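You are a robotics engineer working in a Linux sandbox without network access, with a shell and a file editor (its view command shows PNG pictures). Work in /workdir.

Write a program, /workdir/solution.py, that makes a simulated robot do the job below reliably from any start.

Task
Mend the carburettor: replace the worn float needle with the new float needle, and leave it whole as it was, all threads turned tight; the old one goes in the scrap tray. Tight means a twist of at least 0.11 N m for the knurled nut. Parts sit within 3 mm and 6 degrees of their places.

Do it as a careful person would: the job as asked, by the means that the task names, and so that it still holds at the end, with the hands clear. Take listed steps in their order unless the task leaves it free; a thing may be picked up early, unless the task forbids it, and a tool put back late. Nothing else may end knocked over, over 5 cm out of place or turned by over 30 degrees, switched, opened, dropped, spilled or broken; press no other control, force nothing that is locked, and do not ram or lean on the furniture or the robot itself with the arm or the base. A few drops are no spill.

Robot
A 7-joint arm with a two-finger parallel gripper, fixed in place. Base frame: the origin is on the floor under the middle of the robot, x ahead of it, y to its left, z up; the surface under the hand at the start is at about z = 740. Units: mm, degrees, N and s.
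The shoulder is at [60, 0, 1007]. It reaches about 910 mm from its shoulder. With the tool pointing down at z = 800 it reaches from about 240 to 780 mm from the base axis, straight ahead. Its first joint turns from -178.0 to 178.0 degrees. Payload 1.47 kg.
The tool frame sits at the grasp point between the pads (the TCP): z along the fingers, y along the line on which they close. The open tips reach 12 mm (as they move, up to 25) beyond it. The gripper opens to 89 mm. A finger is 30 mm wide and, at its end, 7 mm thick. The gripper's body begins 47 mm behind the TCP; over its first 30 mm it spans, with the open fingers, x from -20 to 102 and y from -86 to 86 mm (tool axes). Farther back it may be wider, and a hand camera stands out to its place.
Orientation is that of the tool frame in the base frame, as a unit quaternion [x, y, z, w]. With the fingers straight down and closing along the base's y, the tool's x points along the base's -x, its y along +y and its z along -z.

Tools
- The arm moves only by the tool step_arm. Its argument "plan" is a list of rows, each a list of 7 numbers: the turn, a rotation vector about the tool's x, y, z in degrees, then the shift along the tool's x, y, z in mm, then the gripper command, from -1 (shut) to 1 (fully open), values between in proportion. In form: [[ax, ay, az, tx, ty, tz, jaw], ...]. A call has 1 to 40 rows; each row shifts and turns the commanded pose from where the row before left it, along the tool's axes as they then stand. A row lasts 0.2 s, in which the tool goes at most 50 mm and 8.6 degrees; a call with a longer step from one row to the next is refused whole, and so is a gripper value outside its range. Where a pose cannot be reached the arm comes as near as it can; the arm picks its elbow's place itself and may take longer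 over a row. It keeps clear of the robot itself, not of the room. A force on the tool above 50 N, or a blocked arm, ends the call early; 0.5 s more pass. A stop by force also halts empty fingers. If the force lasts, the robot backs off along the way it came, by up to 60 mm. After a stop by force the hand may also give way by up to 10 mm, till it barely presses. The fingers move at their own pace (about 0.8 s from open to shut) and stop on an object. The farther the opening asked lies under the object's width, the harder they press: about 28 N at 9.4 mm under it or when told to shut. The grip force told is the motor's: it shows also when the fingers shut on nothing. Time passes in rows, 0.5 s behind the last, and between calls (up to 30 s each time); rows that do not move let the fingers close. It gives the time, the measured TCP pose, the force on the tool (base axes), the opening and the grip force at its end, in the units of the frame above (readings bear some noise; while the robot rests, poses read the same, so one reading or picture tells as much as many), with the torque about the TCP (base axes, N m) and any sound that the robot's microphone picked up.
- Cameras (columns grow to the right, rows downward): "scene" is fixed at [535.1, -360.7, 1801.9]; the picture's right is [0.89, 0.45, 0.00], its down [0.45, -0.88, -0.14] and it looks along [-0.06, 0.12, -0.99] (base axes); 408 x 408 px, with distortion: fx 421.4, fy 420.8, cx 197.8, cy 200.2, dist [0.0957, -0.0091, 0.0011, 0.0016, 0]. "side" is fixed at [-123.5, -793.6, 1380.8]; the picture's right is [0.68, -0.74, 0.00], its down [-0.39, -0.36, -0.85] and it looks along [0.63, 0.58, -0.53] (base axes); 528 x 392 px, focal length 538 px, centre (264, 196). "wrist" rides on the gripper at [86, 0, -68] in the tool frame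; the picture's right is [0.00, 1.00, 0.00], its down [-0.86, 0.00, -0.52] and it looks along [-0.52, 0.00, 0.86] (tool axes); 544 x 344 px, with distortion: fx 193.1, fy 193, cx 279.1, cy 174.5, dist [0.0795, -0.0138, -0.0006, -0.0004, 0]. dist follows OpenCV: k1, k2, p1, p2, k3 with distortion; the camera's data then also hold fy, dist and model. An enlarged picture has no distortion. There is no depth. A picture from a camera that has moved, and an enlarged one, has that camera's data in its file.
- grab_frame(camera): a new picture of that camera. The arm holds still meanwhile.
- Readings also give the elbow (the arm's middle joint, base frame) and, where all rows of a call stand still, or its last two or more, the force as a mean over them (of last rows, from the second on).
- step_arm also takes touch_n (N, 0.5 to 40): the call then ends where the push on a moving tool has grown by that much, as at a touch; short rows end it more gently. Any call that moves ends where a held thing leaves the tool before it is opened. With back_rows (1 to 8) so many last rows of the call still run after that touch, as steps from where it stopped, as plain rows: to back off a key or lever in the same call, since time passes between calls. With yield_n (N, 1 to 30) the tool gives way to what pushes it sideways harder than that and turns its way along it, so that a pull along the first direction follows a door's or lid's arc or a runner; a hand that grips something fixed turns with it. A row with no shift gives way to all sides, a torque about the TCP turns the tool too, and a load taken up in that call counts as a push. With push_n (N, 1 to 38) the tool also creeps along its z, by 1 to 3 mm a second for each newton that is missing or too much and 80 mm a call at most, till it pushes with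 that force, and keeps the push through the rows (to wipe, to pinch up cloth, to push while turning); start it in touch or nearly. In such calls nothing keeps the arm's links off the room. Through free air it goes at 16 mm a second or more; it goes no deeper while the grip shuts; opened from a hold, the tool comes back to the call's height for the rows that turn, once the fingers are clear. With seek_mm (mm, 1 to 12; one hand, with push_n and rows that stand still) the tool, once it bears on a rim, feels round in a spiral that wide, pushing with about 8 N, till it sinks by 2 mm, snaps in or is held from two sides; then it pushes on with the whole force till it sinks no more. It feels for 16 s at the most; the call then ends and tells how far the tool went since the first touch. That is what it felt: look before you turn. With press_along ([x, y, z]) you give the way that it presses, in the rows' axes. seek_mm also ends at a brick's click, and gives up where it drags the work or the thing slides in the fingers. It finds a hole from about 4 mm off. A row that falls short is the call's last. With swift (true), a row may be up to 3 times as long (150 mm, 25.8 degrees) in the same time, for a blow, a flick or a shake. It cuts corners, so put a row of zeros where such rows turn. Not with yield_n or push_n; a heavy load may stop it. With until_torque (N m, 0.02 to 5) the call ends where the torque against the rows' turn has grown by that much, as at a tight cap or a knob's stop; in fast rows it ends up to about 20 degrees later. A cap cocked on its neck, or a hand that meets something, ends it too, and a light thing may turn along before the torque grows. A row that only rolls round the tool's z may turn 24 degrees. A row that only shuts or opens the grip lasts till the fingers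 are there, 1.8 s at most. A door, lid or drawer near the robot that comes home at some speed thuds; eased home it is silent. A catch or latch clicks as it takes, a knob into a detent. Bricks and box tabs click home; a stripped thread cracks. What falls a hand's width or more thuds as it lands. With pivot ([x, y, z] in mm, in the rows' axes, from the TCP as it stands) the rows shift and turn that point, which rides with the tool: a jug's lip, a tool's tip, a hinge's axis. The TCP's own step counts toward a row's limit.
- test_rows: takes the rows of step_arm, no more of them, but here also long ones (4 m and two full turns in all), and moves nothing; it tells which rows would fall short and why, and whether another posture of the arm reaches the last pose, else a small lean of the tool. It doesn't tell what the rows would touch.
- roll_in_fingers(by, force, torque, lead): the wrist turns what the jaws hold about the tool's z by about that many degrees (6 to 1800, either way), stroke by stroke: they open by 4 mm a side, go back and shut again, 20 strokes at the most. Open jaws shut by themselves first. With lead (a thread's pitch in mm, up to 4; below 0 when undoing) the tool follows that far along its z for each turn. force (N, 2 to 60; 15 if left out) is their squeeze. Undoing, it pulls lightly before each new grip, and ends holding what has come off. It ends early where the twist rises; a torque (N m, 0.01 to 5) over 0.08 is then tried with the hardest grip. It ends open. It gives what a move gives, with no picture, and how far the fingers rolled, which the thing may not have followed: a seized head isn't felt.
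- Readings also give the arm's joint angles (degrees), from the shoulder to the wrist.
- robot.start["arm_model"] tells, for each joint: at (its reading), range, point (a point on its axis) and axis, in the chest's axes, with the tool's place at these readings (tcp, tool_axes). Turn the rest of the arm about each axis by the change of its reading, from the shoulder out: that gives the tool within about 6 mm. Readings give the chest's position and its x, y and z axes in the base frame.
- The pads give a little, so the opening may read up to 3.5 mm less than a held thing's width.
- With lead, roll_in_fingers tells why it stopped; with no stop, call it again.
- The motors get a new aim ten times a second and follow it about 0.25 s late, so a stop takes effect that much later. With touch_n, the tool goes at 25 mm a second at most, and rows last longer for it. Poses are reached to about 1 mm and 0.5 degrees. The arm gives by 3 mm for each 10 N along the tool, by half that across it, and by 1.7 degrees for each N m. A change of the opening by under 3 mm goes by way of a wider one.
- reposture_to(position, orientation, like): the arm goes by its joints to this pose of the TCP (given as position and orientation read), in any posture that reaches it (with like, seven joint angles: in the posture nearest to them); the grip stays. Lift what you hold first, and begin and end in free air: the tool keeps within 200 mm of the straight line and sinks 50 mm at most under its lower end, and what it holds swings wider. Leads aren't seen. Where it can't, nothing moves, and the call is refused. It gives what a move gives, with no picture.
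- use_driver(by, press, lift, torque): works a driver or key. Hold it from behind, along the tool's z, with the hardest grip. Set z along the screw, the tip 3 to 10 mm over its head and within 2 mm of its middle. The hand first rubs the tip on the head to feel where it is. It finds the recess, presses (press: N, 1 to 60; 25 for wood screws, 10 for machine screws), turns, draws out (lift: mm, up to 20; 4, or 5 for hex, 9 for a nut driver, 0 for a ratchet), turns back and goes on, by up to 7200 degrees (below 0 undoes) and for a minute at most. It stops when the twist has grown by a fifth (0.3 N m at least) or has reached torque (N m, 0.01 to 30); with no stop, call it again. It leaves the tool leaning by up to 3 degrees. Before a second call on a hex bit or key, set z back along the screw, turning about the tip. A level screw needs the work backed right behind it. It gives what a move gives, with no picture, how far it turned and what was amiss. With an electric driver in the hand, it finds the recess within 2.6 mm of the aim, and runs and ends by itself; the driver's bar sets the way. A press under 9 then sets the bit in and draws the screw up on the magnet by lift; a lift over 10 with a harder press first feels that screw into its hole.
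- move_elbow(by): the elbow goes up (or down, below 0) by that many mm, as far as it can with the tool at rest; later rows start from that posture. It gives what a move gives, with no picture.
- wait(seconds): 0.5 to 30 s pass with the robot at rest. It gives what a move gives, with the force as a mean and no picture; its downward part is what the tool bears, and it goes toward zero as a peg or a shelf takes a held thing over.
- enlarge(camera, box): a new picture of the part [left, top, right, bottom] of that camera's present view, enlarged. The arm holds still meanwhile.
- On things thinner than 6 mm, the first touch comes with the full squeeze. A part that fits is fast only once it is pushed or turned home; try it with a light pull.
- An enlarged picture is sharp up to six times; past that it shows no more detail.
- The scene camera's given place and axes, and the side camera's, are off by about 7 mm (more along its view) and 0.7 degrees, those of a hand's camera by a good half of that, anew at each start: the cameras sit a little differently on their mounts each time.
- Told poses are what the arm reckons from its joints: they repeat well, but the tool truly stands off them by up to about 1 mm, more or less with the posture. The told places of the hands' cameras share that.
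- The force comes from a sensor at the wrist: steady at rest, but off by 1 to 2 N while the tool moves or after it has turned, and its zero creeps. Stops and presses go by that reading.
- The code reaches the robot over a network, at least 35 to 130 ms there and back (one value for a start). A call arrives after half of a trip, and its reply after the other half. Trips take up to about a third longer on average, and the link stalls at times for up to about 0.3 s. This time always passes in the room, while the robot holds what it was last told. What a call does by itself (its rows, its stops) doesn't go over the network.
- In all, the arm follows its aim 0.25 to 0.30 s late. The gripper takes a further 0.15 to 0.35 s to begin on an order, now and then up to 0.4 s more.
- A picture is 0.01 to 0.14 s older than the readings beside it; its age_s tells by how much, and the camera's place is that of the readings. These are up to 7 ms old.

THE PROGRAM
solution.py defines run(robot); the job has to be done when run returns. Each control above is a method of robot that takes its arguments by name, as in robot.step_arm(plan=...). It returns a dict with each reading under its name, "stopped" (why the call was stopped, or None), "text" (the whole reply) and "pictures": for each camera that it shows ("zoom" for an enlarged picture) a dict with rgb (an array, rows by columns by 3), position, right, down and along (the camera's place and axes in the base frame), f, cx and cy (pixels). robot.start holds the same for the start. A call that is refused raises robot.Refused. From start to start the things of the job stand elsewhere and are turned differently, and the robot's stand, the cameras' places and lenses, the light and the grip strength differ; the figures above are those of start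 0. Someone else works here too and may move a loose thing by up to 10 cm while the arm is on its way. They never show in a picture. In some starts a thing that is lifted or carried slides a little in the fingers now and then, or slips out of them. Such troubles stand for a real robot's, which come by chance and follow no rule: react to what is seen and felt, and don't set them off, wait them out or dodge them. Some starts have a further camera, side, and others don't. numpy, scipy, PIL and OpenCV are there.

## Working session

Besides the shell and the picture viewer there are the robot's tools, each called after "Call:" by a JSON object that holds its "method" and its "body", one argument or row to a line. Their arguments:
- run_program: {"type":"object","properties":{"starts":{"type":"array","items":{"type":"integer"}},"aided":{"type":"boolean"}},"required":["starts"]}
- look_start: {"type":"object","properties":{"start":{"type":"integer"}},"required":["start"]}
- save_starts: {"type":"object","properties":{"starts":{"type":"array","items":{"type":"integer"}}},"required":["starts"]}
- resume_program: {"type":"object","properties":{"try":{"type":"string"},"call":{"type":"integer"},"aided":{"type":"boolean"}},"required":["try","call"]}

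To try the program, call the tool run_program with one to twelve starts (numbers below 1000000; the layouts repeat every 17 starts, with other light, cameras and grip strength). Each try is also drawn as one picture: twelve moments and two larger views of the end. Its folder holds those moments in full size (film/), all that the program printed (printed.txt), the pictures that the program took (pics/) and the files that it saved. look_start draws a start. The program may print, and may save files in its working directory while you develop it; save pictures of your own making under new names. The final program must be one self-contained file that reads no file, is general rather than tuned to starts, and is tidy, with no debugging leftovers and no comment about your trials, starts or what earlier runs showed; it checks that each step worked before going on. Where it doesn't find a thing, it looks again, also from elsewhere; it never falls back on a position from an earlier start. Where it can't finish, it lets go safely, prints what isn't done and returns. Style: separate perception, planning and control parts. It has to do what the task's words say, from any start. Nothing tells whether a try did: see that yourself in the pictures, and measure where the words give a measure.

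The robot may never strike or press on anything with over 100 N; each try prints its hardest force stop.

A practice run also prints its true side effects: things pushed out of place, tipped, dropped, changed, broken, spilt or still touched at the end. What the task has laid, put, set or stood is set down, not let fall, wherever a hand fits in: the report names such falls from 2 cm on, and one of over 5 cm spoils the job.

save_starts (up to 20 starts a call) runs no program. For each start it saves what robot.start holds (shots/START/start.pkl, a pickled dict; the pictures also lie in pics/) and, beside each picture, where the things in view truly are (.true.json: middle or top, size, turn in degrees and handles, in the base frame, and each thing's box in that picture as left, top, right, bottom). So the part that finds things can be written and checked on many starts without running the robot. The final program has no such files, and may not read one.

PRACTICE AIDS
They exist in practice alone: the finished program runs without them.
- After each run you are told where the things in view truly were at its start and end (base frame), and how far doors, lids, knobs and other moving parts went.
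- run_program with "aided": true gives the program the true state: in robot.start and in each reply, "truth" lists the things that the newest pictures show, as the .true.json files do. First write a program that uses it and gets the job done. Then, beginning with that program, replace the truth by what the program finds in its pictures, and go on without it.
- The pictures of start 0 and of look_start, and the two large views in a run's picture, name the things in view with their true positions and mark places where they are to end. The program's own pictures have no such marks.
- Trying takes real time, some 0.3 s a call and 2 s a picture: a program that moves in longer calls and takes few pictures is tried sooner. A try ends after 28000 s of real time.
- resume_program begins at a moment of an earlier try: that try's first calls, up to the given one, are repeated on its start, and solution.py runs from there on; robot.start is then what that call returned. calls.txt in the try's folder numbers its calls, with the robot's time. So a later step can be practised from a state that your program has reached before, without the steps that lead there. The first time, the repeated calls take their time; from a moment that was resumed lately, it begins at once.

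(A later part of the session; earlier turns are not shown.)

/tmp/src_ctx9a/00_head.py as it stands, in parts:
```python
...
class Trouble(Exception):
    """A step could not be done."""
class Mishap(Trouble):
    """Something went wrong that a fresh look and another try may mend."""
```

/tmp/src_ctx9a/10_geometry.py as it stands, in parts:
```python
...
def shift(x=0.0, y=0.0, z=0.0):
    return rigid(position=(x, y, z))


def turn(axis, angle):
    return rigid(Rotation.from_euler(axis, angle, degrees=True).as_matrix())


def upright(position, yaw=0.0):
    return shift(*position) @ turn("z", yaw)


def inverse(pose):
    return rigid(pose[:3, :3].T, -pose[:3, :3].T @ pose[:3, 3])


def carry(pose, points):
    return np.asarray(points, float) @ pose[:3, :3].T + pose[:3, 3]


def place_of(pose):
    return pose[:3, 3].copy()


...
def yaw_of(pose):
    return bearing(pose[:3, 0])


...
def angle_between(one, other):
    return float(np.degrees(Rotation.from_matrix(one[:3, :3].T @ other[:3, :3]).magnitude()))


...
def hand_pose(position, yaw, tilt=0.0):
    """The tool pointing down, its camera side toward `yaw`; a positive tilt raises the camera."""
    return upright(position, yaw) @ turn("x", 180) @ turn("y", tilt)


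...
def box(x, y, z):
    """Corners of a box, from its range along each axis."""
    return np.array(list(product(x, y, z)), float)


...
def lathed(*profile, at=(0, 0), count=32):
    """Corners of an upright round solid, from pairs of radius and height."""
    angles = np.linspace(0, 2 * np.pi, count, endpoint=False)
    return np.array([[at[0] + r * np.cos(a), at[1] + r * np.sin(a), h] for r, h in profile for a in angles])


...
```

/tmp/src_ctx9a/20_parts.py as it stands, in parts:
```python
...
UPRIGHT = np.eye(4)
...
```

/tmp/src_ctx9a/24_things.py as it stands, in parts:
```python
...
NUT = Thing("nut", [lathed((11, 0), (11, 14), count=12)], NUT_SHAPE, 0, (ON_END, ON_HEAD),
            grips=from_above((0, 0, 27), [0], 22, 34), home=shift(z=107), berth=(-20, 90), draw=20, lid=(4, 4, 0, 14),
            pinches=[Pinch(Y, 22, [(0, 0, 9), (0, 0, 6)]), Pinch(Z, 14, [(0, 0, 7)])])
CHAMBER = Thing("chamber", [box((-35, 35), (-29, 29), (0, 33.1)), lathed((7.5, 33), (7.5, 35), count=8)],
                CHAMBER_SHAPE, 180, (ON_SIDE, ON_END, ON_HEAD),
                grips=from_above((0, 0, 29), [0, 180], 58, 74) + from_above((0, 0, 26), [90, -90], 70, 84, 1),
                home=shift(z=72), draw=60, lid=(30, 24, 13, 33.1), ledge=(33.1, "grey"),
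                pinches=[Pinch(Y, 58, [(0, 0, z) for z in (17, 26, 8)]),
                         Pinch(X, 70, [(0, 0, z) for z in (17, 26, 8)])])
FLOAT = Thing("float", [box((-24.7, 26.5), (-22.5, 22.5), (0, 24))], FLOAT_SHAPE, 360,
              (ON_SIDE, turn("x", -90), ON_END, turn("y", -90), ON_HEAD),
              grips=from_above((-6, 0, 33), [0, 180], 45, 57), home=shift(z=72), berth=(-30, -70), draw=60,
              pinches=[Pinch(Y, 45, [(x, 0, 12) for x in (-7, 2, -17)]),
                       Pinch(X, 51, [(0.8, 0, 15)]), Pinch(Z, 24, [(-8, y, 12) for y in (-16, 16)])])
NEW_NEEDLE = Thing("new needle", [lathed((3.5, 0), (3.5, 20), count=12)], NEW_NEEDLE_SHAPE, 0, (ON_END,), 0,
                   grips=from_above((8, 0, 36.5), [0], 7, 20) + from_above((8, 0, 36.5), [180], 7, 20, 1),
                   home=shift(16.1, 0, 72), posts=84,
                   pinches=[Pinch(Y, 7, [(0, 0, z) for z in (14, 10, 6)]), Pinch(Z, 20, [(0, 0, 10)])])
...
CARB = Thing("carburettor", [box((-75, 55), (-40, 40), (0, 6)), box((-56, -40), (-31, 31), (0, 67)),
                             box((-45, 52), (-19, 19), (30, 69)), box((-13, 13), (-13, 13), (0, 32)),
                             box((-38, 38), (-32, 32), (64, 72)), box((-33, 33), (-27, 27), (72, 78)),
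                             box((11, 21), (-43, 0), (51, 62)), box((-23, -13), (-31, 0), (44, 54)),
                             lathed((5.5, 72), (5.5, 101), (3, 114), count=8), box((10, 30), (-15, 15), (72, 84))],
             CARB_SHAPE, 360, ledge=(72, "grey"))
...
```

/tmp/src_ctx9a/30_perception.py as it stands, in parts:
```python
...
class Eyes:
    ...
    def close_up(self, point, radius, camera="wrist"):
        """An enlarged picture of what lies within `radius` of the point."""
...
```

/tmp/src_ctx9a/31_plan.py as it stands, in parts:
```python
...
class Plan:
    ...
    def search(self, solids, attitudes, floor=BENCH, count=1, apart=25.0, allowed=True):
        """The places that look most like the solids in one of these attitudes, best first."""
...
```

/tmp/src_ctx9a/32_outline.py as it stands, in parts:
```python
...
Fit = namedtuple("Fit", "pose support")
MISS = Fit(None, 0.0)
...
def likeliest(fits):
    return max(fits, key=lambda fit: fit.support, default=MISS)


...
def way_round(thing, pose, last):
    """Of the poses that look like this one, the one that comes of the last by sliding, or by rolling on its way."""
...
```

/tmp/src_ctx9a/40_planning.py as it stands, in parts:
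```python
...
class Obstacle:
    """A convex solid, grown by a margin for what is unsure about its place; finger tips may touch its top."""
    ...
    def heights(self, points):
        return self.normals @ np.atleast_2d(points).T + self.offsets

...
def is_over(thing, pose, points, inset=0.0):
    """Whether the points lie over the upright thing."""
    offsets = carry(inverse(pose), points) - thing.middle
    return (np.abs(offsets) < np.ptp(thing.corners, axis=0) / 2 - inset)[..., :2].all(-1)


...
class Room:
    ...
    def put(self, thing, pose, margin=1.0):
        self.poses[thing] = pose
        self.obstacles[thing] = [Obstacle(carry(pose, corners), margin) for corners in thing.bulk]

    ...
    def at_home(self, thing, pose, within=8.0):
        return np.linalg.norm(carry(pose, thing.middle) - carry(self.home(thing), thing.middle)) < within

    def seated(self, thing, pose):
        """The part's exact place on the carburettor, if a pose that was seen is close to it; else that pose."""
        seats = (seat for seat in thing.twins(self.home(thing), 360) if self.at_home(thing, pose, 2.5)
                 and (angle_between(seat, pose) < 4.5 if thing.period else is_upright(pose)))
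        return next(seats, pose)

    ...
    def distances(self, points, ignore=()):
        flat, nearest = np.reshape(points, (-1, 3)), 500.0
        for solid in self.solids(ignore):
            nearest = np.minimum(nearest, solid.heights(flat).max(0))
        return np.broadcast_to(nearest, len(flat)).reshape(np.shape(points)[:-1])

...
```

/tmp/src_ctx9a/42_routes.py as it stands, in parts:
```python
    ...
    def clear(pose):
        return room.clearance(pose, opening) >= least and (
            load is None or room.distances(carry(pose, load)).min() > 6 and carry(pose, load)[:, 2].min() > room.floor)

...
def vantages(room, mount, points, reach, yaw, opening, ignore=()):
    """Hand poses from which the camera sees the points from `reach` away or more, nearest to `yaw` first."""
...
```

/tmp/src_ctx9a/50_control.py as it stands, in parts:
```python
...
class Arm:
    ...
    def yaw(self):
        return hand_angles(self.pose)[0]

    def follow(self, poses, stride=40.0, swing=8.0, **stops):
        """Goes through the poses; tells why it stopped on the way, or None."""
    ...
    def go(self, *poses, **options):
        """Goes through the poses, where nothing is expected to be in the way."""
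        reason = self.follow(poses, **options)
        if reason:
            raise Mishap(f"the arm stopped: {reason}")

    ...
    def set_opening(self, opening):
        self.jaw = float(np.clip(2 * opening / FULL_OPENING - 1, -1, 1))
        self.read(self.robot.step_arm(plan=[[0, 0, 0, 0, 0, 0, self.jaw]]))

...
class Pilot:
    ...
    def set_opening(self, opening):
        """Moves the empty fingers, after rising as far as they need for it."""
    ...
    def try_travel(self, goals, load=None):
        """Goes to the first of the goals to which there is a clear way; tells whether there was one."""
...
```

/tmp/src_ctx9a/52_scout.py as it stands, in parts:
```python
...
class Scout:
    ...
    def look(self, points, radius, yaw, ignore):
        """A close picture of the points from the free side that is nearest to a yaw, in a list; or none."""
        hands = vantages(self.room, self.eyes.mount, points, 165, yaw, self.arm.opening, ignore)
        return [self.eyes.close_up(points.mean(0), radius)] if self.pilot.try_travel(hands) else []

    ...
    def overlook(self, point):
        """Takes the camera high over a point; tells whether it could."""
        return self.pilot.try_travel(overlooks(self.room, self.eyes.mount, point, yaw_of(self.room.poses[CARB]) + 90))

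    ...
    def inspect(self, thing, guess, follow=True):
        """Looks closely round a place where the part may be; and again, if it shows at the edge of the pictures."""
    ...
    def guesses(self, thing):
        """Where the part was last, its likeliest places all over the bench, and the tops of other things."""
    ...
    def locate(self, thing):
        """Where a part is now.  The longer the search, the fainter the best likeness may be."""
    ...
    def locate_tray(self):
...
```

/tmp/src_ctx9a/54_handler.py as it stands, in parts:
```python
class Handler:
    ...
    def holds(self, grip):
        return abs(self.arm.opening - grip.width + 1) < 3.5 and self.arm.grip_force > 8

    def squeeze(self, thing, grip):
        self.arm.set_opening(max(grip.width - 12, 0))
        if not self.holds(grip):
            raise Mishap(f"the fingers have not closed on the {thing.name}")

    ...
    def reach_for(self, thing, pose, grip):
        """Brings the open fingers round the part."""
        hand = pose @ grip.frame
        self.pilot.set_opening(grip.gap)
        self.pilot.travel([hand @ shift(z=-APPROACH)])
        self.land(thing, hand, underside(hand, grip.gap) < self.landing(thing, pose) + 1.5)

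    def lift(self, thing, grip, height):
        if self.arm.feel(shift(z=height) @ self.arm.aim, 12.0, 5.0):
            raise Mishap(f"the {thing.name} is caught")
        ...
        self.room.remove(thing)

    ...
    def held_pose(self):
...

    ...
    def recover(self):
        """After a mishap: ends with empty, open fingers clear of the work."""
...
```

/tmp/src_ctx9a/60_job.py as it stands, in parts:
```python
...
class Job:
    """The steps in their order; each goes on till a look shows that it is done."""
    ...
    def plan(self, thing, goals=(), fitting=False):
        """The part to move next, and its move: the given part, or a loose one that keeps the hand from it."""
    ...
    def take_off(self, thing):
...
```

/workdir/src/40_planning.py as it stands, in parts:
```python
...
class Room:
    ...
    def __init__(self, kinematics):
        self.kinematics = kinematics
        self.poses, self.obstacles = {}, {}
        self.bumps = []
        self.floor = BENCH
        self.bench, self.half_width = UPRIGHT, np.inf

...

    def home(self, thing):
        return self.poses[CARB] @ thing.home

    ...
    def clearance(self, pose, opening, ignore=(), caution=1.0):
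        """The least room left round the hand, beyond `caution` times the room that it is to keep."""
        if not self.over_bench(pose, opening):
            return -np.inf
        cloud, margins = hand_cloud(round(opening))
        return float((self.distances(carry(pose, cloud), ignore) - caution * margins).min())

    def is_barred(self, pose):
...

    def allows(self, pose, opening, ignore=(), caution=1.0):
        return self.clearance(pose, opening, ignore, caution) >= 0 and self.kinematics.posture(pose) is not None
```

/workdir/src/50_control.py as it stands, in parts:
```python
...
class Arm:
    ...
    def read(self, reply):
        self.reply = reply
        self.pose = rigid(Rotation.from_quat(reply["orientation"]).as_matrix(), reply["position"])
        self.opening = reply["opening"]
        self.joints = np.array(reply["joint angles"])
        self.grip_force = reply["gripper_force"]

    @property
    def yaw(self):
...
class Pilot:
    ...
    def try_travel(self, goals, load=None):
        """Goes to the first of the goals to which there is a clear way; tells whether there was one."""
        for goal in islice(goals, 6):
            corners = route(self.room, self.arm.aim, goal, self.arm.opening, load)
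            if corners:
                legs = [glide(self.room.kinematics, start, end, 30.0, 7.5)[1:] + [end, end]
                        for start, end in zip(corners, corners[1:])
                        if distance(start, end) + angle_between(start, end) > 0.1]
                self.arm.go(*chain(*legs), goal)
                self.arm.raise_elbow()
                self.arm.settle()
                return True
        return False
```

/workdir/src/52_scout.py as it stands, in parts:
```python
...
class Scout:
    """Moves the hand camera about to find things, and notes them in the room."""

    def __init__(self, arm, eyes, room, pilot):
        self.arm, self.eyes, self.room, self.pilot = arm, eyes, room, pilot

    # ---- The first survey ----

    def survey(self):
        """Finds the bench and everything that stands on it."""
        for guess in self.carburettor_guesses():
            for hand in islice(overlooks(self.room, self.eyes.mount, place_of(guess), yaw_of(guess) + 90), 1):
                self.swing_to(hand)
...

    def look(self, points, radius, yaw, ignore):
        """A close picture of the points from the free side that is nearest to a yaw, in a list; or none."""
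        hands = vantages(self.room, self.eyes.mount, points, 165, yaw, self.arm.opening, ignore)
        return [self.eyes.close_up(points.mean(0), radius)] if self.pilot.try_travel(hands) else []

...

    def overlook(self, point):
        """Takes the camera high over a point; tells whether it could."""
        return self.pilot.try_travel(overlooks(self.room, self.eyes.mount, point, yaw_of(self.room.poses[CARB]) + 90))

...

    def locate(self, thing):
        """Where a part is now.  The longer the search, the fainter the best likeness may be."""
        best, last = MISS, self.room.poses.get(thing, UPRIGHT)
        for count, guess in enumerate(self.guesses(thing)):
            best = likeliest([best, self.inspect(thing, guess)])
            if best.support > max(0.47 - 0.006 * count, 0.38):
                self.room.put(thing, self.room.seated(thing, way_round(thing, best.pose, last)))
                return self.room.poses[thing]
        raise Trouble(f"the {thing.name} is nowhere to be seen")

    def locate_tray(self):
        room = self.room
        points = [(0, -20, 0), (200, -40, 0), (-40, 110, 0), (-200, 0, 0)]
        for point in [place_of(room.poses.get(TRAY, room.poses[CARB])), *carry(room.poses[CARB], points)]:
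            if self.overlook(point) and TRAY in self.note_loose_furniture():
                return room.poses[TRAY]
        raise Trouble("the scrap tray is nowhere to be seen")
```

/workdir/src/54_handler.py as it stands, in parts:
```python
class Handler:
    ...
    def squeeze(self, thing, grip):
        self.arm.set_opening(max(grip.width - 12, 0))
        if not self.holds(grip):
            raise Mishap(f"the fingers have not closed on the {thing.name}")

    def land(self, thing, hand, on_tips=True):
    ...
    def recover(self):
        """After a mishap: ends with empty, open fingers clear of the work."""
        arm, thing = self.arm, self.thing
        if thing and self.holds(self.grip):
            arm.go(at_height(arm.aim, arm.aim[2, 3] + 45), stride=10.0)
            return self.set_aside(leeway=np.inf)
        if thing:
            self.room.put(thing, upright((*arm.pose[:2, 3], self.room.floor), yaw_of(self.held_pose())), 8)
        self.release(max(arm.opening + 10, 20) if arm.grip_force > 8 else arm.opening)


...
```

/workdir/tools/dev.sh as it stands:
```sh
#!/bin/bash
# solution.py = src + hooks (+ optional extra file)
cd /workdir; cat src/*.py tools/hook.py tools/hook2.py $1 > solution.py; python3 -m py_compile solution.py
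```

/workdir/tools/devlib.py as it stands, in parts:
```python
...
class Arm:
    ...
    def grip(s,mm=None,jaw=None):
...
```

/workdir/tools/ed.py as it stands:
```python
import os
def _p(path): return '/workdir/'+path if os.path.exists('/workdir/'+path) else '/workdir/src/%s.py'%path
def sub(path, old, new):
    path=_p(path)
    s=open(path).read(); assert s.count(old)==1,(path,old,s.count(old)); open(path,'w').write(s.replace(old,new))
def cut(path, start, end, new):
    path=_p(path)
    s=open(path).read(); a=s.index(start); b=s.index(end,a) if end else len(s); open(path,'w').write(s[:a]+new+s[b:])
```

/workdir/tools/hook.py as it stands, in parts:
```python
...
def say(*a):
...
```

```bash
cd /workdir; python3 - <<'E'
import sys; sys.path.insert(0,'tools')
from ed import *
sub('40_planning','''        self.bumps = []
''','''        self.bumps = []         # poses of the hand at which it met something that it had not seen
        self.misses = []        # places at which the fingers did not find a part that had been seen there
        self.hazards = []       # solids in which a missing part may lie
''')
sub('40_planning','''    def home(self, thing):
''','''    def beware(self, top):
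        """Keeps the hand out of the room under a point."""
        self.hazards.append(Obstacle(top + lathed((60, -150), (60, 0), count=8), 1.0))

    def lose(self, thing, pose):
        """Guesses where a part is that has dropped from a pose.  A big one may be perched on the carburettor."""
        below = upright((*pose[:2, 3], self.floor), yaw_of(pose))
        self.put(thing, self.home(thing) if is_over(CARB, self.poses[CARB], place_of(pose)) else below, 8)
        if thing.period:
            self.beware(carry(self.poses[CARB], (0, 0, 145)))

    def home(self, thing):
''')
sub('40_planning','''        return float((self.distances(carry(pose, cloud), ignore) - caution * margins).min())
''','''        cloud = carry(pose, cloud)
        gaps = np.min([self.distances(cloud, ignore), *(solid.heights(cloud).max(0) for solid in self.hazards)], 0)
        return float((gaps - caution * margins).min())
''')
sub('40_planning','''    def allows(self, pose''','''    def is_decoy(self, thing, pose):
        """Whether the fingers have more than once missed a loose part that seemed to lie here."""
        middle = carry(pose, thing.middle)
        return sum(np.linalg.norm(middle - miss) < 10 for miss in self.misses) > 1 and not self.at_home(thing, pose)

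    def allows(self, pose''')
sub('50_control','''        self.grip_force = reply["gripper_force"]
''','''        self.grip_force = reply["gripper_force"]
        self.push = np.linalg.norm(reply["wrist_force"])
''')
sub('50_control','''                self.arm.go(*chain(*legs), goal)
''','''                reason = self.arm.follow([*chain(*legs), goal])
                if reason or self.arm.push > 10:
                    if load is None:
                        self.room.beware(place_of(self.arm.pose) - (0, 0, 10))
                    raise Mishap(f"the arm stopped: {reason or 'the hand has met something'}")
''')
sub('54_handler','''        if not self.holds(grip):
            raise Mishap(f"the fingers have not''','''        if not self.holds(grip):
            self.room.misses.append(carry(self.arm.pose @ inverse(grip.frame), thing.middle))
            raise Mishap(f"the fingers have not''')
sub('54_handler','''            self.room.put(thing, upright((*arm.pose[:2, 3], self.room.floor), yaw_of(self.held_pose())), 8)
''','''            self.room.lose(thing, self.held_pose())
''')
sub('52_scout','''notes them in the room."""

''','''notes them in the room."""
    FAINT = 0.38        # the least support with which a part counts as seen

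''')
cut('52_scout','    def look(self','    def overlook(','''    def look(self, points, radius, yaw, ignore, earlier=()):
        """The earlier pictures, and a close one of the points from the new free side that is nearest to a yaw."""
        hands = (hand for hand in vantages(self.room, self.eyes.mount, points, 165, yaw, self.arm.opening, ignore)
                 if all(angle_between(hand, view.hand) > 12 for view in earlier))
        return [*earlier, self.eyes.close_up(points.mean(0), radius)] if self.pilot.try_travel(hands) else earlier

    def look_twice(self, thing, middle, radius):
        """Close pictures of a part's place from two sides."""
        points = middle + 0.3 * thing.radius * box((-1, 1), (-1, 1), [0])
        ignore = [other for other, solids in self.room.obstacles.items()
                  if other is thing or any(solid.heights(points).max(0).min() < 2 for solid in solids)]
        views = self.look(points, radius, self.arm.yaw, ignore)
        return views and self.look(points, radius, self.arm.yaw + np.copysign(90, self.arm.joints[6]), ignore, views)

''')
cut('52_scout','    def locate(self','    def locate_tray(','''    def locate(self, thing):
        """Where a part is now.  The longer the search, the fainter the likeness may be; a decoy is the last choice."""
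        room, best, last = self.room, MISS, self.room.poses.get(thing, UPRIGHT)
        for count, guess in enumerate(self.guesses(thing)):
            fit = self.inspect(thing, guess)
            if fit.support > self.FAINT and room.is_decoy(thing, fit.pose):
                fit = Fit(fit.pose, self.FAINT)
            best = likeliest([best, fit])
            if best.support > max(0.47 - 0.006 * count, self.FAINT):
                break
        if best.support < self.FAINT:
            raise Trouble(f"the {thing.name} is nowhere to be seen")
        room.hazards.clear()
        room.put(thing, room.seated(thing, way_round(thing, best.pose, last)))
        return room.poses[thing]

''')
E
grep -n "def lathed" -A8 src/*.py
python3 - <<'E'
import glob,re,numpy as np
m=[]
for f in glob.glob('/workdir/runs/0[34]*_start*/log.txt'):
    for l in open(f):
        if 'follow<go<try_travel' in l:
            F=np.array(re.search(r' F\[(.*?)\]',l).group(1).split(),float); m.append((np.linalg.norm(F),f.split('/')[3],l[:150]))
m.sort(reverse=True); print(len(m))
for x in [x for x in m if '214' not in x[1]][:12]: print('%.1f'%x[0],x[1],x[2])
E
```

```text
src/10_geometry.py:94:def lathed(*profile, at=(0, 0), count=32):
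src/10_geometry.py-95-    """Corners of an upright round solid, from pairs of radius and height."""
src/10_geometry.py-96-    angles = np.linspace(0, 2 * np.pi, count, endpoint=False)
src/10_geometry.py-97-    return np.array([[at[0] + r * np.cos(a), at[1] + r * np.sin(a), h] for r, h in profile for a in angles])
src/10_geometry.py-98-
src/10_geometry.py-99-
src/10_geometry.py-100-def skin(corners, spacing):
src/10_geometry.py-101-    """Points spread over the faces of the box round these corners."""
src/10_geometry.py-102-    low, high = corners.min(0), corners.max(0)
7580
13.2 031_start133 302 t522 step_arm follow<_follow<go<try_travel n10 {} p[408.  308.5 885.3] a[-116.5    0.2] F[-1.3 -5.4 12. ] T[-0.28, -0.04, -0.06] op10.5 g0 j[ 42.8
12.9 032_start139 307 t600 step_arm follow<_follow<go<try_travel n5 {} p[356.6 253.1 803.2] a[-60.2  70.8] F[-2.3 -0.6 12.7] T[-0.33, -0.02, -0.07] op70.0 g28 j[ -2.8 1
12.1 037_start177 200 t375 step_arm follow<go<try_travel<g n36 {} p[547.8 369.9 844.1] a[-164.9    0.1] F[11.9 -0.3 -2.1] T[0.05, 1.75, 0.03] op20.1 g0 j[  41.  -140.4]
11.8 038_start191 28 t35 step_arm follow<go<try_travel<g n21 {} p[426.8  66.  770.8] a[-0.1  0.1] F[ 9.4  7.1 -0.7] T[-1.07, 1.41, 0.01] op19.4 g0 j[22.  14.2] 

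11.8 038_start191 42 t68 step_arm follow<go<try_travel<g n31 {} p[ 405.3 -183.8  794.7] a[-178.9   -0. ] F[-9.3 -7.2  0.7] T[1.1, -1.41, -0.01] op19.4 g0 j[ -1.7 150.4]
11.6 039_start200 390 t741 step_arm follow<go<try_travel<g n22 {} p[450.6 338.1 895.9] a[136.1   0.7] F[-4.3  9.3  5.5] T[0.08, 0.31, 0.01] op58.0 g28 j[ 123.4 -111.5] 
10.3 037_start177 22 t33 step_arm follow<go<try_travel<g n21 {} p[327.9 346.5 770.8] a[44.6  0.2] F[-10.1   0.2   1.9] T[-0.01, -1.47, -0.01] op20.1 g0 j[14.7 14.3] 

9.9 037_start177 251 t478 step_arm follow<go<try_travel<g n17 {} p[229.2 398.2 799. ] a[179.7  -0. ] F[ 9.7 -0.2 -2. ] T[0.03, 1.41, 0.01] op74.0 g0 j[  29.6 -105.3] 

9.6 037_start177 203 t384 step_arm follow<go<try_travel<g n35 {} p[529.6 163.6 839.8] a[165.4  -0.1] F[ 9.5 -0.1 -1.6] T[0.01, 1.4, 0.02] op20.1 g0 j[  18.  -141.6] 

8.8 031_start133 298 t517 step_arm follow<_follow<go<try_travel n8 {} p[406.  308.  885.9] a[-116.2    0.1] F[-1.5 -3.   8.1] T[-0.2, 0.0, -0.04] op10.0 g0 j[ 43.2 162
7.8 038_start191 47 t84 step_arm follow<go<try_travel<g n40 {} p[454.3 -38.8 893. ] a[-89.9  90.2] F[4.5 6.2 1.4] T[0.21, 0.0, -0.67] op6.8 g28 j[ 27.7 161. ] 

7.7 038_start191 48 t85 step_arm follow<go<try_travel<g n1 {} p[454.1 -38.9 893. ] a[-89.9  90.2] F[4.5 6.1 1.4] T[0.21, 0.0, -0.68] op6.8 g28 j[ 27.7 160.9] 
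```

```bash
cd /workdir; for r in 037_start177 038_start191; do grep -v '#' runs/$r/log.txt | grep -o '^[0-9]* t[0-9]* [a-z_]* \|p\[.*op' | paste - - | head -14 | cut -c1-150; echo; done; grep -v '#' runs/037_start177/log.txt | grep -o '^[0-9]* t[0-9]* [a-z_]* \|p\[.*op' | paste - - | awk 'NR%14==0' | cut -c1-150
```

```text
1 t4 step_arm 	p[ 464.8  -84.3 1119.6] a[179.9   0. ] F[-0.1  0.  -0.4] T[0.0, -0.02, 0.0] op
2 t9 reposture_to 	p[ 427.2  232.2 1120. ] a[45.2 30.9] F[-10.3  -1.1   1.6] T[0.07, -1.22, -0.52] op
3 t10 step_arm 	p[ 428.4  231.6 1067.3] a[44.6 31.4] F[-10.6  -1.3   1.5] T[0.1, -1.24, -0.51] op
6 t15 step_arm 	p[ 428.4  231.4 1067.1] a[44.6 31.2] F[-10.8  -1.3   2.2] T[0.07, -1.24, -0.52] op
8 t16 step_arm 	p[ 428.4  231.4 1067.1] a[44.6 31.2] F[-10.6  -1.1   1.9] T[0.06, -1.24, -0.52] op
10 t18 step_arm 	p[ 428.4  231.4 1067.1] a[44.6 31.2] F[-10.8  -1.3   1.8] T[0.09, -1.26, -0.52] op
21 t28 step_arm 	p[ 428.4  231.4 1067.1] a[44.6 31.2] F[-10.5  -1.1   1.9] T[0.06, -1.22, -0.52] op
22 t33 step_arm 	p[327.9 346.5 770.8] a[44.6  0.2] F[-10.1   0.2   1.9] T[-0.01, -1.47, -0.01] op
23 t35 step_arm 	p[328.1 346.9 765.1] a[44.6  0.2] F[ 0.1 -0.1  0. ] T[0.02, -0.02, 0.01] op20.1 g0 j[14.5 14.7] stop
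24 t36 step_arm 	p[328.  346.8 791.3] a[44.6  0.2] F[-0.1  0.   0. ] T[0.0, -0.02, 0.0] op
25 t41 step_arm 	p[432.4 285.8 934. ] a[-45.2  -0.3] F[ 0.1 -0.2 -0.1] T[0.03, 0.01, 0.0] op
27 t45 step_arm 	p[430.8 241.2 933.9] a[44.7 -0.1] F[ 0.3  0.3 -0.2] T[-0.05, 0.05, 0.0] op
29 t49 step_arm 	p[474.8 239.6 933.3] a[135.    0.2] F[ 5.3 -0.1 -0.9] T[0.01, 0.77, 0.01] op
31 t52 step_arm 	p[520.5 151.2 839.2] a[135.    0.2] F[ 5.9  0.  -1.2] T[-0.01, 0.86, 0.01] op

1 t4 step_arm 	p[ 411.6  -64.2 1120.5] a[-179.9   -0.1] F[0.1 0.  0.2] T[0.0, 0.03, -0.01] op
2 t7 reposture_to 	p[ 421.   -89.7 1119.6] a[-0.1 30.9] F[ 9.7  7.8 -0.5] T[-1.01, 1.22, -0.59] op
3 t8 step_arm 	p[ 420.6  -89.9 1067.5] a[ 0.1 31.2] F[ 9.3  8.1 -0.1] T[-1.04, 1.2, -0.61] op
6 t13 step_arm 	p[ 420.6  -89.8 1067.8] a[ 0.1 31.2] F[ 9.6  8.  -0.3] T[-1.03, 1.21, -0.61] op
8 t15 step_arm 	p[ 420.6  -89.8 1067.8] a[ 0.1 31.2] F[ 9.7  7.9 -0.4] T[-1.02, 1.22, -0.6] op
10 t17 step_arm 	p[ 420.6  -89.9 1067.8] a[ 0.1 31.2] F[ 9.5  8.1 -0.2] T[-1.04, 1.21, -0.61] op
17 t22 step_arm 	p[ 420.6  -89.8 1067.8] a[ 0.1 31.2] F[ 9.5  8.2 -0.2] T[-1.06, 1.2, -0.62] op
22 t25 step_arm 	p[ 420.6  -89.8 1067.8] a[ 0.1 31.2] F[ 9.5  8.1 -0.1] T[-1.05, 1.21, -0.62] op
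27 t30 step_arm 	p[ 420.6  -89.9 1067.8] a[ 0.1 31.2] F[ 9.8  7.8 -0.2] T[-1.01, 1.23, -0.6] op
28 t35 step_arm 	p[426.8  66.  770.8] a[-0.1  0.1] F[ 9.4  7.1 -0.7] T[-1.07, 1.41, 0.01] op
29 t37 step_arm 	p[426.8  65.  765.1] a[-0.1  0.1] F[0.  0.3 0.3] T[-0.03, -0.01, 0.0] op19.4 g0 j[21.5 14.9] stop
30 t38 step_arm 	p[426.5  65.4 791.6] a[-0.1  0.1] F[ 0.   0.8 -0.4] T[-0.12, -0.01, 0.0] op
31 t43 step_arm 	p[460.6 -55.7 941. ] a[-89.9  -0.1] F[-2.6 -1.8  0.4] T[0.27, -0.39, -0.01] op
33 t47 step_arm 	p[427.7 -80.4 940.6] a[0.  0.2] F[-0.3  0.4 -0.3] T[-0.05, -0.04, 0.0] op

31 t52 step_arm 	p[520.5 151.2 839.2] a[135.    0.2] F[ 5.9  0.  -1.2] T[-0.01, 0.86, 0.01] op
49 t87 step_arm 	p[452.4 261.9 874.6] a[178.9   0.2] F[-0.1 -0.3 -0.1] T[-0.04, -0.01, 0.0] op21.6 g28 j[  16. -143.] stop
63 t114 step_arm 	p[452.1 261.6 876.3] a[179.4   0.3] F[-3.5 -1.6  2.6] T[0.0, -0.01, -0.02] op
77 t141 step_arm 	p[453.  261.9 876.8] a[29.  -0.1] F[-10.    0.4   2. ] T[-0.1, -1.52, 0.0] op
91 t168 step_arm 	p[452.5 262.3 877.4] a[29.  0.] F[-10.6   0.4   1.7] T[-0.04, -1.56, -0.01] op
105 t194 step_arm 	p[453.  262.  879.1] a[179.    0.3] F[ 0.3  0.1 -0.2] T[-0.01, 0.04, 0.0] op
120 t221 step_arm 	p[324.5 345.9 771.4] a[150.5   0.4] F[-0.7 -0.2 -0.7] T[0.03, -0.11, 0.0] op
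138 t250 step_arm 	p[452.5 261.5 840.4] a[-44.7   0. ] F[ 0.1 -0.1  0.2] T[0.02, 0.01, 0.0] op
154 t277 move_elbow 	p[228.5 366.6 847.2] a[90.3  0. ] F[ 3.2  0.  -0.7] T[0.01, 0.46, 0.01] op
172 t311 step_arm 	p[464.7  92.9 842. ] a[ 0.1 -0.1] F[-0.1  0.1  0.3] T[-0.01, -0.01, 0.0] op
192 t356 step_arm 	p[524.9 365.  780.9] a[11.9 -0.1] F[-0.4  0.1  0.3] T[-0.02, -0.06, -0.01] op
214 t406 step_arm 	p[470.1 244.9 878.7] a[-44.9   0. ] F[-0.8  0.2  0.3] T[-0.03, -0.12, 0.0] op
232 t441 step_arm 	p[490.2  91.7 802.9] a[0.3 0. ] F[-0.1  0.4 -0.4] T[-0.06, -0.01, 0.0] op
251 t478 step_arm 	p[229.2 398.2 799. ] a[179.7  -0. ] F[ 9.7 -0.2 -2. ] T[0.03, 1.41, 0.01] op
270 t513 step_arm 	p[347.4 322.1 836.9] a[134.8  -0. ] F[ 0.2 -0.2  0.5] T[0.02, 0.02, 0.0] op
285 t542 step_arm 	p[452.  262.4 880.2] a[178.7   0.1] F[10.  -0.2 -1.8] T[0.02, 1.46, 0.01] op
299 t572 step_arm 	p[452.3 261.7 878.7] a[28.7  0.1] F[-10.    0.    1.9] T[-0.02, -1.51, -0.02] op
313 t602 step_arm 	p[452.1 262.  877.2] a[178.9  -0.1] F[-0.1 -0.1  0.2] T[0.01, 0.0, 0.0] op
327 t630 step_arm 	p[452.4 261.5 875.6] a[28.4 -0.1] F[-10.4   0.2   1.5] T[-0.1, -1.52, 0.0] op
341 t657 step_arm 	p[452.1 261.5 873.6] a[178.9   0. ] F[-0.4 -0.3  0.2] T[0.04, -0.05, 0.0] op
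```

```bash
cd /workdir; python3 - <<'E'
import sys; sys.path.insert(0,'tools')
from ed import *
sub('50_control','''        self.push = np.linalg.norm(reply["wrist_force"])
''','''        self.push = -self.pose[:3, 2] @ reply["wrist_force"]
''')
from pk import *
import re
m=[]
for f in glob.glob('/workdir/runs/0[34]*_start*/log.txt'):
    for l in open(f):
        if 'go<try_travel' in l:
            F=np.array(re.search(r' F\[(.*?)\]',l).group(1).split(),float); a=np.array(re.search(r' a\[(.*?)\]',l).group(1).split(),float)
            m.append((-hand_pose((0,0,0),*a)[:3,2]@F,f.split('/')[3],l[:130].strip()))
m.sort(reverse=True); print(len(m))
for x in [x for x in m if '214' not in x[1]][:8]: print('%.1f'%x[0],x[1],x[2])
print([round(x[0]) for x in m if '214' in x[1]][:14])
E
cat tools/exp.sh; cat > tools/perch.py <<'E'

# ---- dev experiment: let go of chamber and float over the carburettor, to practise the recovery
import random as _rnd
def _drop(job,thing,R):
    h,arm=job.handler,job.arm
    job.scout.locate(thing)
    th,move=job.plan(thing)
    h.reach_for(thing,move.source,move.grip); h.squeeze(thing,move.grip)
    z=R.choice([R.uniform(10,30),R.uniform(25,60),60]); h.lift(thing,move.grip,z)
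    d=(22 if z==60 else 1.5 if z<45 else 4)*np.array([R.uniform(-1,1),R.uniform(-1,1),0])
    arm.go(shift(*d)@arm.aim@turn('z',R.uniform(-3,3)))
    say('DROP %s z %.0f d %s'%(thing.name,z,d))
    arm.set_opening(move.grip.width+5); arm.go(shift(z=15)@arm.aim); arm.set_opening(move.grip.width-12)
    h.recover()
def _steps(job):
    R=_rnd.Random(int(job.arm.robot.start['pictures']['wrist']['rgb'].sum()))
    def cycle(thing):
        _drop(job,thing,R); job.take_off(thing); job.fit(thing); say('CYCLE OK',thing.name)
    return [('survey',job.scout.survey),('needle',lambda:job.scout.locate(NEW_NEEDLE)),('nut',lambda:job.take_off(NUT))]+[('c',lambda:cycle(CHAMBER))]*4+[('off',lambda:job.take_off(CHAMBER))]+[('f',lambda:cycle(FLOAT))]*4
Job.steps=_steps
E
tools/dev.sh tools/perch.py
```

```text
7580
12.0 031_start133 302 t522 step_arm follow<_follow<go<try_travel n10 {} p[408.  308.5 885.3] a[-116.5    0.2] F[-1.3 -5.4 12. ] T[-0.28, -0.04, -0.0
8.1 031_start133 298 t517 step_arm follow<_follow<go<try_travel n8 {} p[406.  308.  885.9] a[-116.2    0.1] F[-1.5 -3.   8.1] T[-0.2, 0.0, -0.04] o
6.2 038_start191 47 t84 step_arm follow<go<try_travel<g n40 {} p[454.3 -38.8 893. ] a[-89.9  90.2] F[4.5 6.2 1.4] T[0.21, 0.0, -0.67] op6.8 g28 j[
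6.1 038_start191 48 t85 step_arm follow<go<try_travel<g n1 {} p[454.1 -38.9 893. ] a[-89.9  90.2] F[4.5 6.1 1.4] T[0.21, 0.0, -0.68] op6.8 g28 j[ 2
5.7 039_start205 256 t527 step_arm follow<go<try_travel<g n14 {} p[265.  363.3 802.9] a[-179.1   -0.1] F[-1.6 -0.2  5.7] T[0.02, -0.24, 0.0] op56.8
5.4 039_start200 390 t741 step_arm follow<go<try_travel<g n22 {} p[450.6 338.1 895.9] a[136.1   0.7] F[-4.3  9.3  5.5] T[0.08, 0.31, 0.01] op58.0 g
5.2 037_start173 22 t30 step_arm follow<go<try_travel<g n21 {} p[394.9 275.6 770.7] a[45.2 -0.1] F[ 1.7 -2.7  5.2] T[0.43, 0.27, -0.03] op19.6 g0 j
4.8 032_start139 307 t600 step_arm follow<_follow<go<try_travel n5 {} p[356.6 253.1 803.2] a[-60.2  70.8] F[-2.3 -0.6 12.7] T[-0.33, -0.02, -0.07]
[41, 37, 36, 31, 14, 14, 11, 10, 8, 8, 7, 7, 5, 5]
#!/bin/bash
# solution.py = src + hook + experiment on stdin
cd /workdir; cat src/*.py tools/hook.py - > solution.py; python3 -m py_compile solution.py
```

```bash
cd /workdir; sed -i 's/self.arm.push > 10/self.arm.push > 15/' src/50_control.py; tools/dev.sh tools/perch.py
```

```text
(no output)
```

Call:
{"method": "run_program", "body": {
  "starts": [0,5,6,9,11,12],
  "aided": true
}}

```text
start 0: the program ran to its end; ended at 687 s after 412 calls; force stops 0; side effects: carb bowl on the floor; picture: runs/041_start0/film.png
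truly, at the start (base frame, mm): new float needle middle [550.0, 105.0, 750.0], turned -127.0 degrees; float chamber middle [455.0, -135.0, 829.0], turned -90.0 degrees; knurled nut middle [455.0, -135.0, 854.0], turned -90.0 degrees; carb scrap top [550.0, -158.0, 744.0], turned -91.0 degrees; scrap tray middle [550.0, -158.0, 752.0], turned -91.0 degrees; needle block middle [505.0, 35.0, 750.0], turned -90.0 degrees; carburettor leaflet middle [585.0, -465.0, 873.0], turned -93.0 degrees
truly, at the end (base frame, mm): twin float middle [455.0, -135.0, 824.0], turned -90.0 degrees; float chamber middle [-453.0, -951.0, 17.0], turned 139.0 degrees; knurled nut middle [501.0, 119.0, 747.0], turned 47.0 degrees; carb scrap top [550.0, -158.0, 744.0], turned -91.0 degrees; carburettor leaflet middle [585.0, -465.0, 873.0], turned -93.0 degrees; scrap tray middle [550.0, -158.0, 752.0], turned -91.0 degrees
Stopped: the chamber is nowhere to be seen. Not done: c; c; off; f; f; f; f.
[412 t687] END cpu 55 j3max 44 j7max 159

start 5: the program ran to its end; ended at 581 s after 346 calls; force stops 0; side effects: none; picture: runs/041_start5/film.png
truly, at the start (base frame, mm): new float needle middle [540.0, -18.0, 750.0], turned -8.0 degrees; float chamber middle [405.0, -185.0, 829.0], turned -90.0 degrees; knurled nut middle [405.0, -185.0, 854.0], turned -90.0 degrees; carb scrap top [375.0, -385.0, 744.0], turned -90.0 degrees; scrap tray middle [375.0, -385.0, 752.0], turned -90.0 degrees; carburettor leaflet middle [541.0, -518.0, 873.0], turned -90.0 degrees
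truly, at the end (base frame, mm): float chamber middle [405.0, -185.0, 829.0], turned -90.0 degrees; knurled nut middle [510.0, -170.0, 747.0], turned -119.0 degrees; carb scrap top [375.0, -385.0, 744.0], turned -90.0 degrees; needle block middle [465.0, -14.0, 750.0], turned -83.0 degrees; scrap tray middle [375.0, -385.0, 752.0], turned -90.0 degrees; carburettor leaflet middle [541.0, -518.0, 873.0], turned -90.0 degrees
[205 t345] step_arm STOPPED: stopped in row 12: the held thing left the tool; the commanded pose is now the measured one
Trying again: the arm stopped: stopped in row 12: the held thing left the tool; the commanded pose is now the measured one.
[345 t580] step_arm STOPPED: stopped in row 10: the held thing left the tool; the commanded pose is now the measured one
Stopped: the arm stopped: stopped in row 10: the held thing left the tool; the commanded pose is now the measured one. Not done: c; off; f; f; f; f.
[346 t581] END cpu 39 j3max 44 j7max 172

start 6: the program ran to its end; ended at 699 s after 392 calls; force stops 0; side effects: carb bowl on the floor; picture: runs/041_start6/film.png
truly, at the start (base frame, mm): float chamber middle [488.0, 297.0, 829.0], turned -45.0 degrees; knurled nut middle [488.0, 297.0, 854.0], turned -45.0 degrees; carb scrap top [608.0, 134.0, 744.0], turned -45.0 degrees; needle block middle [403.0, 453.0, 750.0], turned -45.0 degrees
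truly, at the end (base frame, mm): new float needle middle [434.0, 243.0, 744.0], turned -169.0 degrees; twin float middle [488.0, 295.0, 824.0], turned -45.0 degrees; float chamber middle [300.0, -918.0, 29.0], turned 69.0 degrees; knurled nut middle [550.0, 382.0, 747.0], turned -78.0 degrees; worn float needle middle [499.0, 286.0, 822.0], turned -45.0 degrees; carb scrap top [608.0, 134.0, 744.0], turned -45.0 degrees; scrap tray middle [608.0, 134.0, 752.0], turned -45.0 degrees; needle block middle [403.0, 453.0, 750.0], turned -45.0 degrees; carburettor leaflet middle [822.0, 152.0, 873.0], turned -45.0 degrees
Trying again: the chamber has slipped.
[174 t310] step_arm STOPPED: stopped in row 1: the held thing left the tool; the commanded pose is now the measured one
[189 t338] step_arm STOPPED: stopped in row 2: the held thing left the tool; the commanded pose is now the measured one
Trying again: the arm stopped: stopped in row 2: the held thing left the tool; the commanded pose is now the measured one.
Stopped: the chamber is nowhere to be seen. Not done: c; c; c; off; f; f; f; f.
[392 t699] END cpu 99 j3max 50 j7max 135

start 9: the program ran to its end; ended at 1321 s after 740 calls; force stops 0; side effects: none; picture: runs/041_start9/film.png
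truly, at the start (base frame, mm): float chamber middle [405.0, -235.0, 829.0], turned -90.0 degrees; knurled nut middle [405.0, -235.0, 854.0], turned -90.0 degrees; carb scrap top [375.0, -435.0, 744.0], turned -90.0 degrees; needle block middle [455.0, -65.0, 750.0], turned -90.0 degrees
truly, at the end (base frame, mm): new float needle middle [443.0, 18.0, 750.0], turned -99.0 degrees; twin float middle [405.0, -235.0, 824.0], turned -90.0 degrees; float chamber middle [376.0, 80.0, 757.0], turned -120.0 degrees; knurled nut middle [512.0, -204.0, 747.0], turned 63.0 degrees; carb scrap top [375.0, -435.0, 744.0], turned -90.0 degrees; needle block middle [455.0, -65.0, 750.0], turned -90.0 degrees; scrap tray middle [375.0, -435.0, 752.0], turned -90.0 degrees; carburettor leaflet middle [549.0, -580.0, 873.0], turned -90.0 degrees
Trying again: something is in the way of the chamber.
[740 t1321] END cpu 94 j3max 67 j7max 166

start 11: the program ran to its end; ended at 1507 s after 863 calls; force stops 0; side effects: none; picture: runs/041_start11/film.png
truly, at the start (base frame, mm): float chamber middle [455.0, -235.0, 829.0], turned -90.0 degrees; knurled nut middle [455.0, -235.0, 854.0], turned -90.0 degrees; carb scrap top [425.0, -435.0, 744.0], turned -90.0 degrees; needle block middle [505.0, -65.0, 750.0], turned -90.0 degrees; scrap tray middle [425.0, -435.0, 752.0], turned -90.0 degrees
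truly, at the end (base frame, mm): new float needle middle [430.0, -86.0, 750.0], turned -33.0 degrees; twin float middle [455.0, -236.0, 824.0], turned -90.0 degrees; float chamber middle [381.0, -10.0, 757.0], turned -120.0 degrees; knurled nut middle [561.0, -203.0, 747.0], turned -118.0 degrees; carb scrap top [425.0, -435.0, 744.0], turned -90.0 degrees; needle block middle [506.0, -63.0, 750.0], turned -90.0 degrees; scrap tray middle [425.0, -435.0, 752.0], turned -90.0 degrees; carburettor leaflet middle [594.0, -567.0, 873.0], turned -89.0 degrees
[863 t1507] END cpu 149 j3max 127 j7max 154

start 12: the program ran to its end; ended at 657 s after 428 calls; force stops 0; side effects: carb bowl on the floor; picture: runs/041_start12/film.png
truly, at the start (base frame, mm): float chamber middle [156.0, -488.0, 829.0], turned -135.0 degrees; knurled nut middle [156.0, -488.0, 854.0], turned -135.0 degrees; carb scrap top [-7.0, -608.0, 744.0], turned -135.0 degrees; scrap tray middle [-7.0, -608.0, 752.0], turned -135.0 degrees; carburettor leaflet middle [-3.0, -826.0, 873.0], turned -135.0 degrees
truly, at the end (base frame, mm): new float needle middle [176.0, -405.0, 750.0], turned -2.0 degrees; twin float middle [155.0, -489.0, 824.0], turned -134.0 degrees; float chamber middle [452.0, -165.0, 33.0], turned -166.0 degrees; knurled nut middle [250.0, -541.0, 747.0], turned 33.0 degrees; worn float needle middle [144.0, -499.0, 822.0], turned -135.0 degrees; carb scrap top [-7.0, -608.0, 744.0], turned -135.0 degrees; scrap tray middle [-7.0, -608.0, 752.0], turned -135.0 degrees; needle block middle [311.0, -403.0, 750.0], turned -135.0 degrees; carburettor leaflet middle [-3.0, -826.0, 873.0], turned -135.0 degrees
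Trying again: the chamber does not go into its place.
Stopped: the chamber is nowhere to be seen. Not done: c; c; c; off; f; f; f; f.
[428 t657] END cpu 60 j3max 50 j7max 164
```

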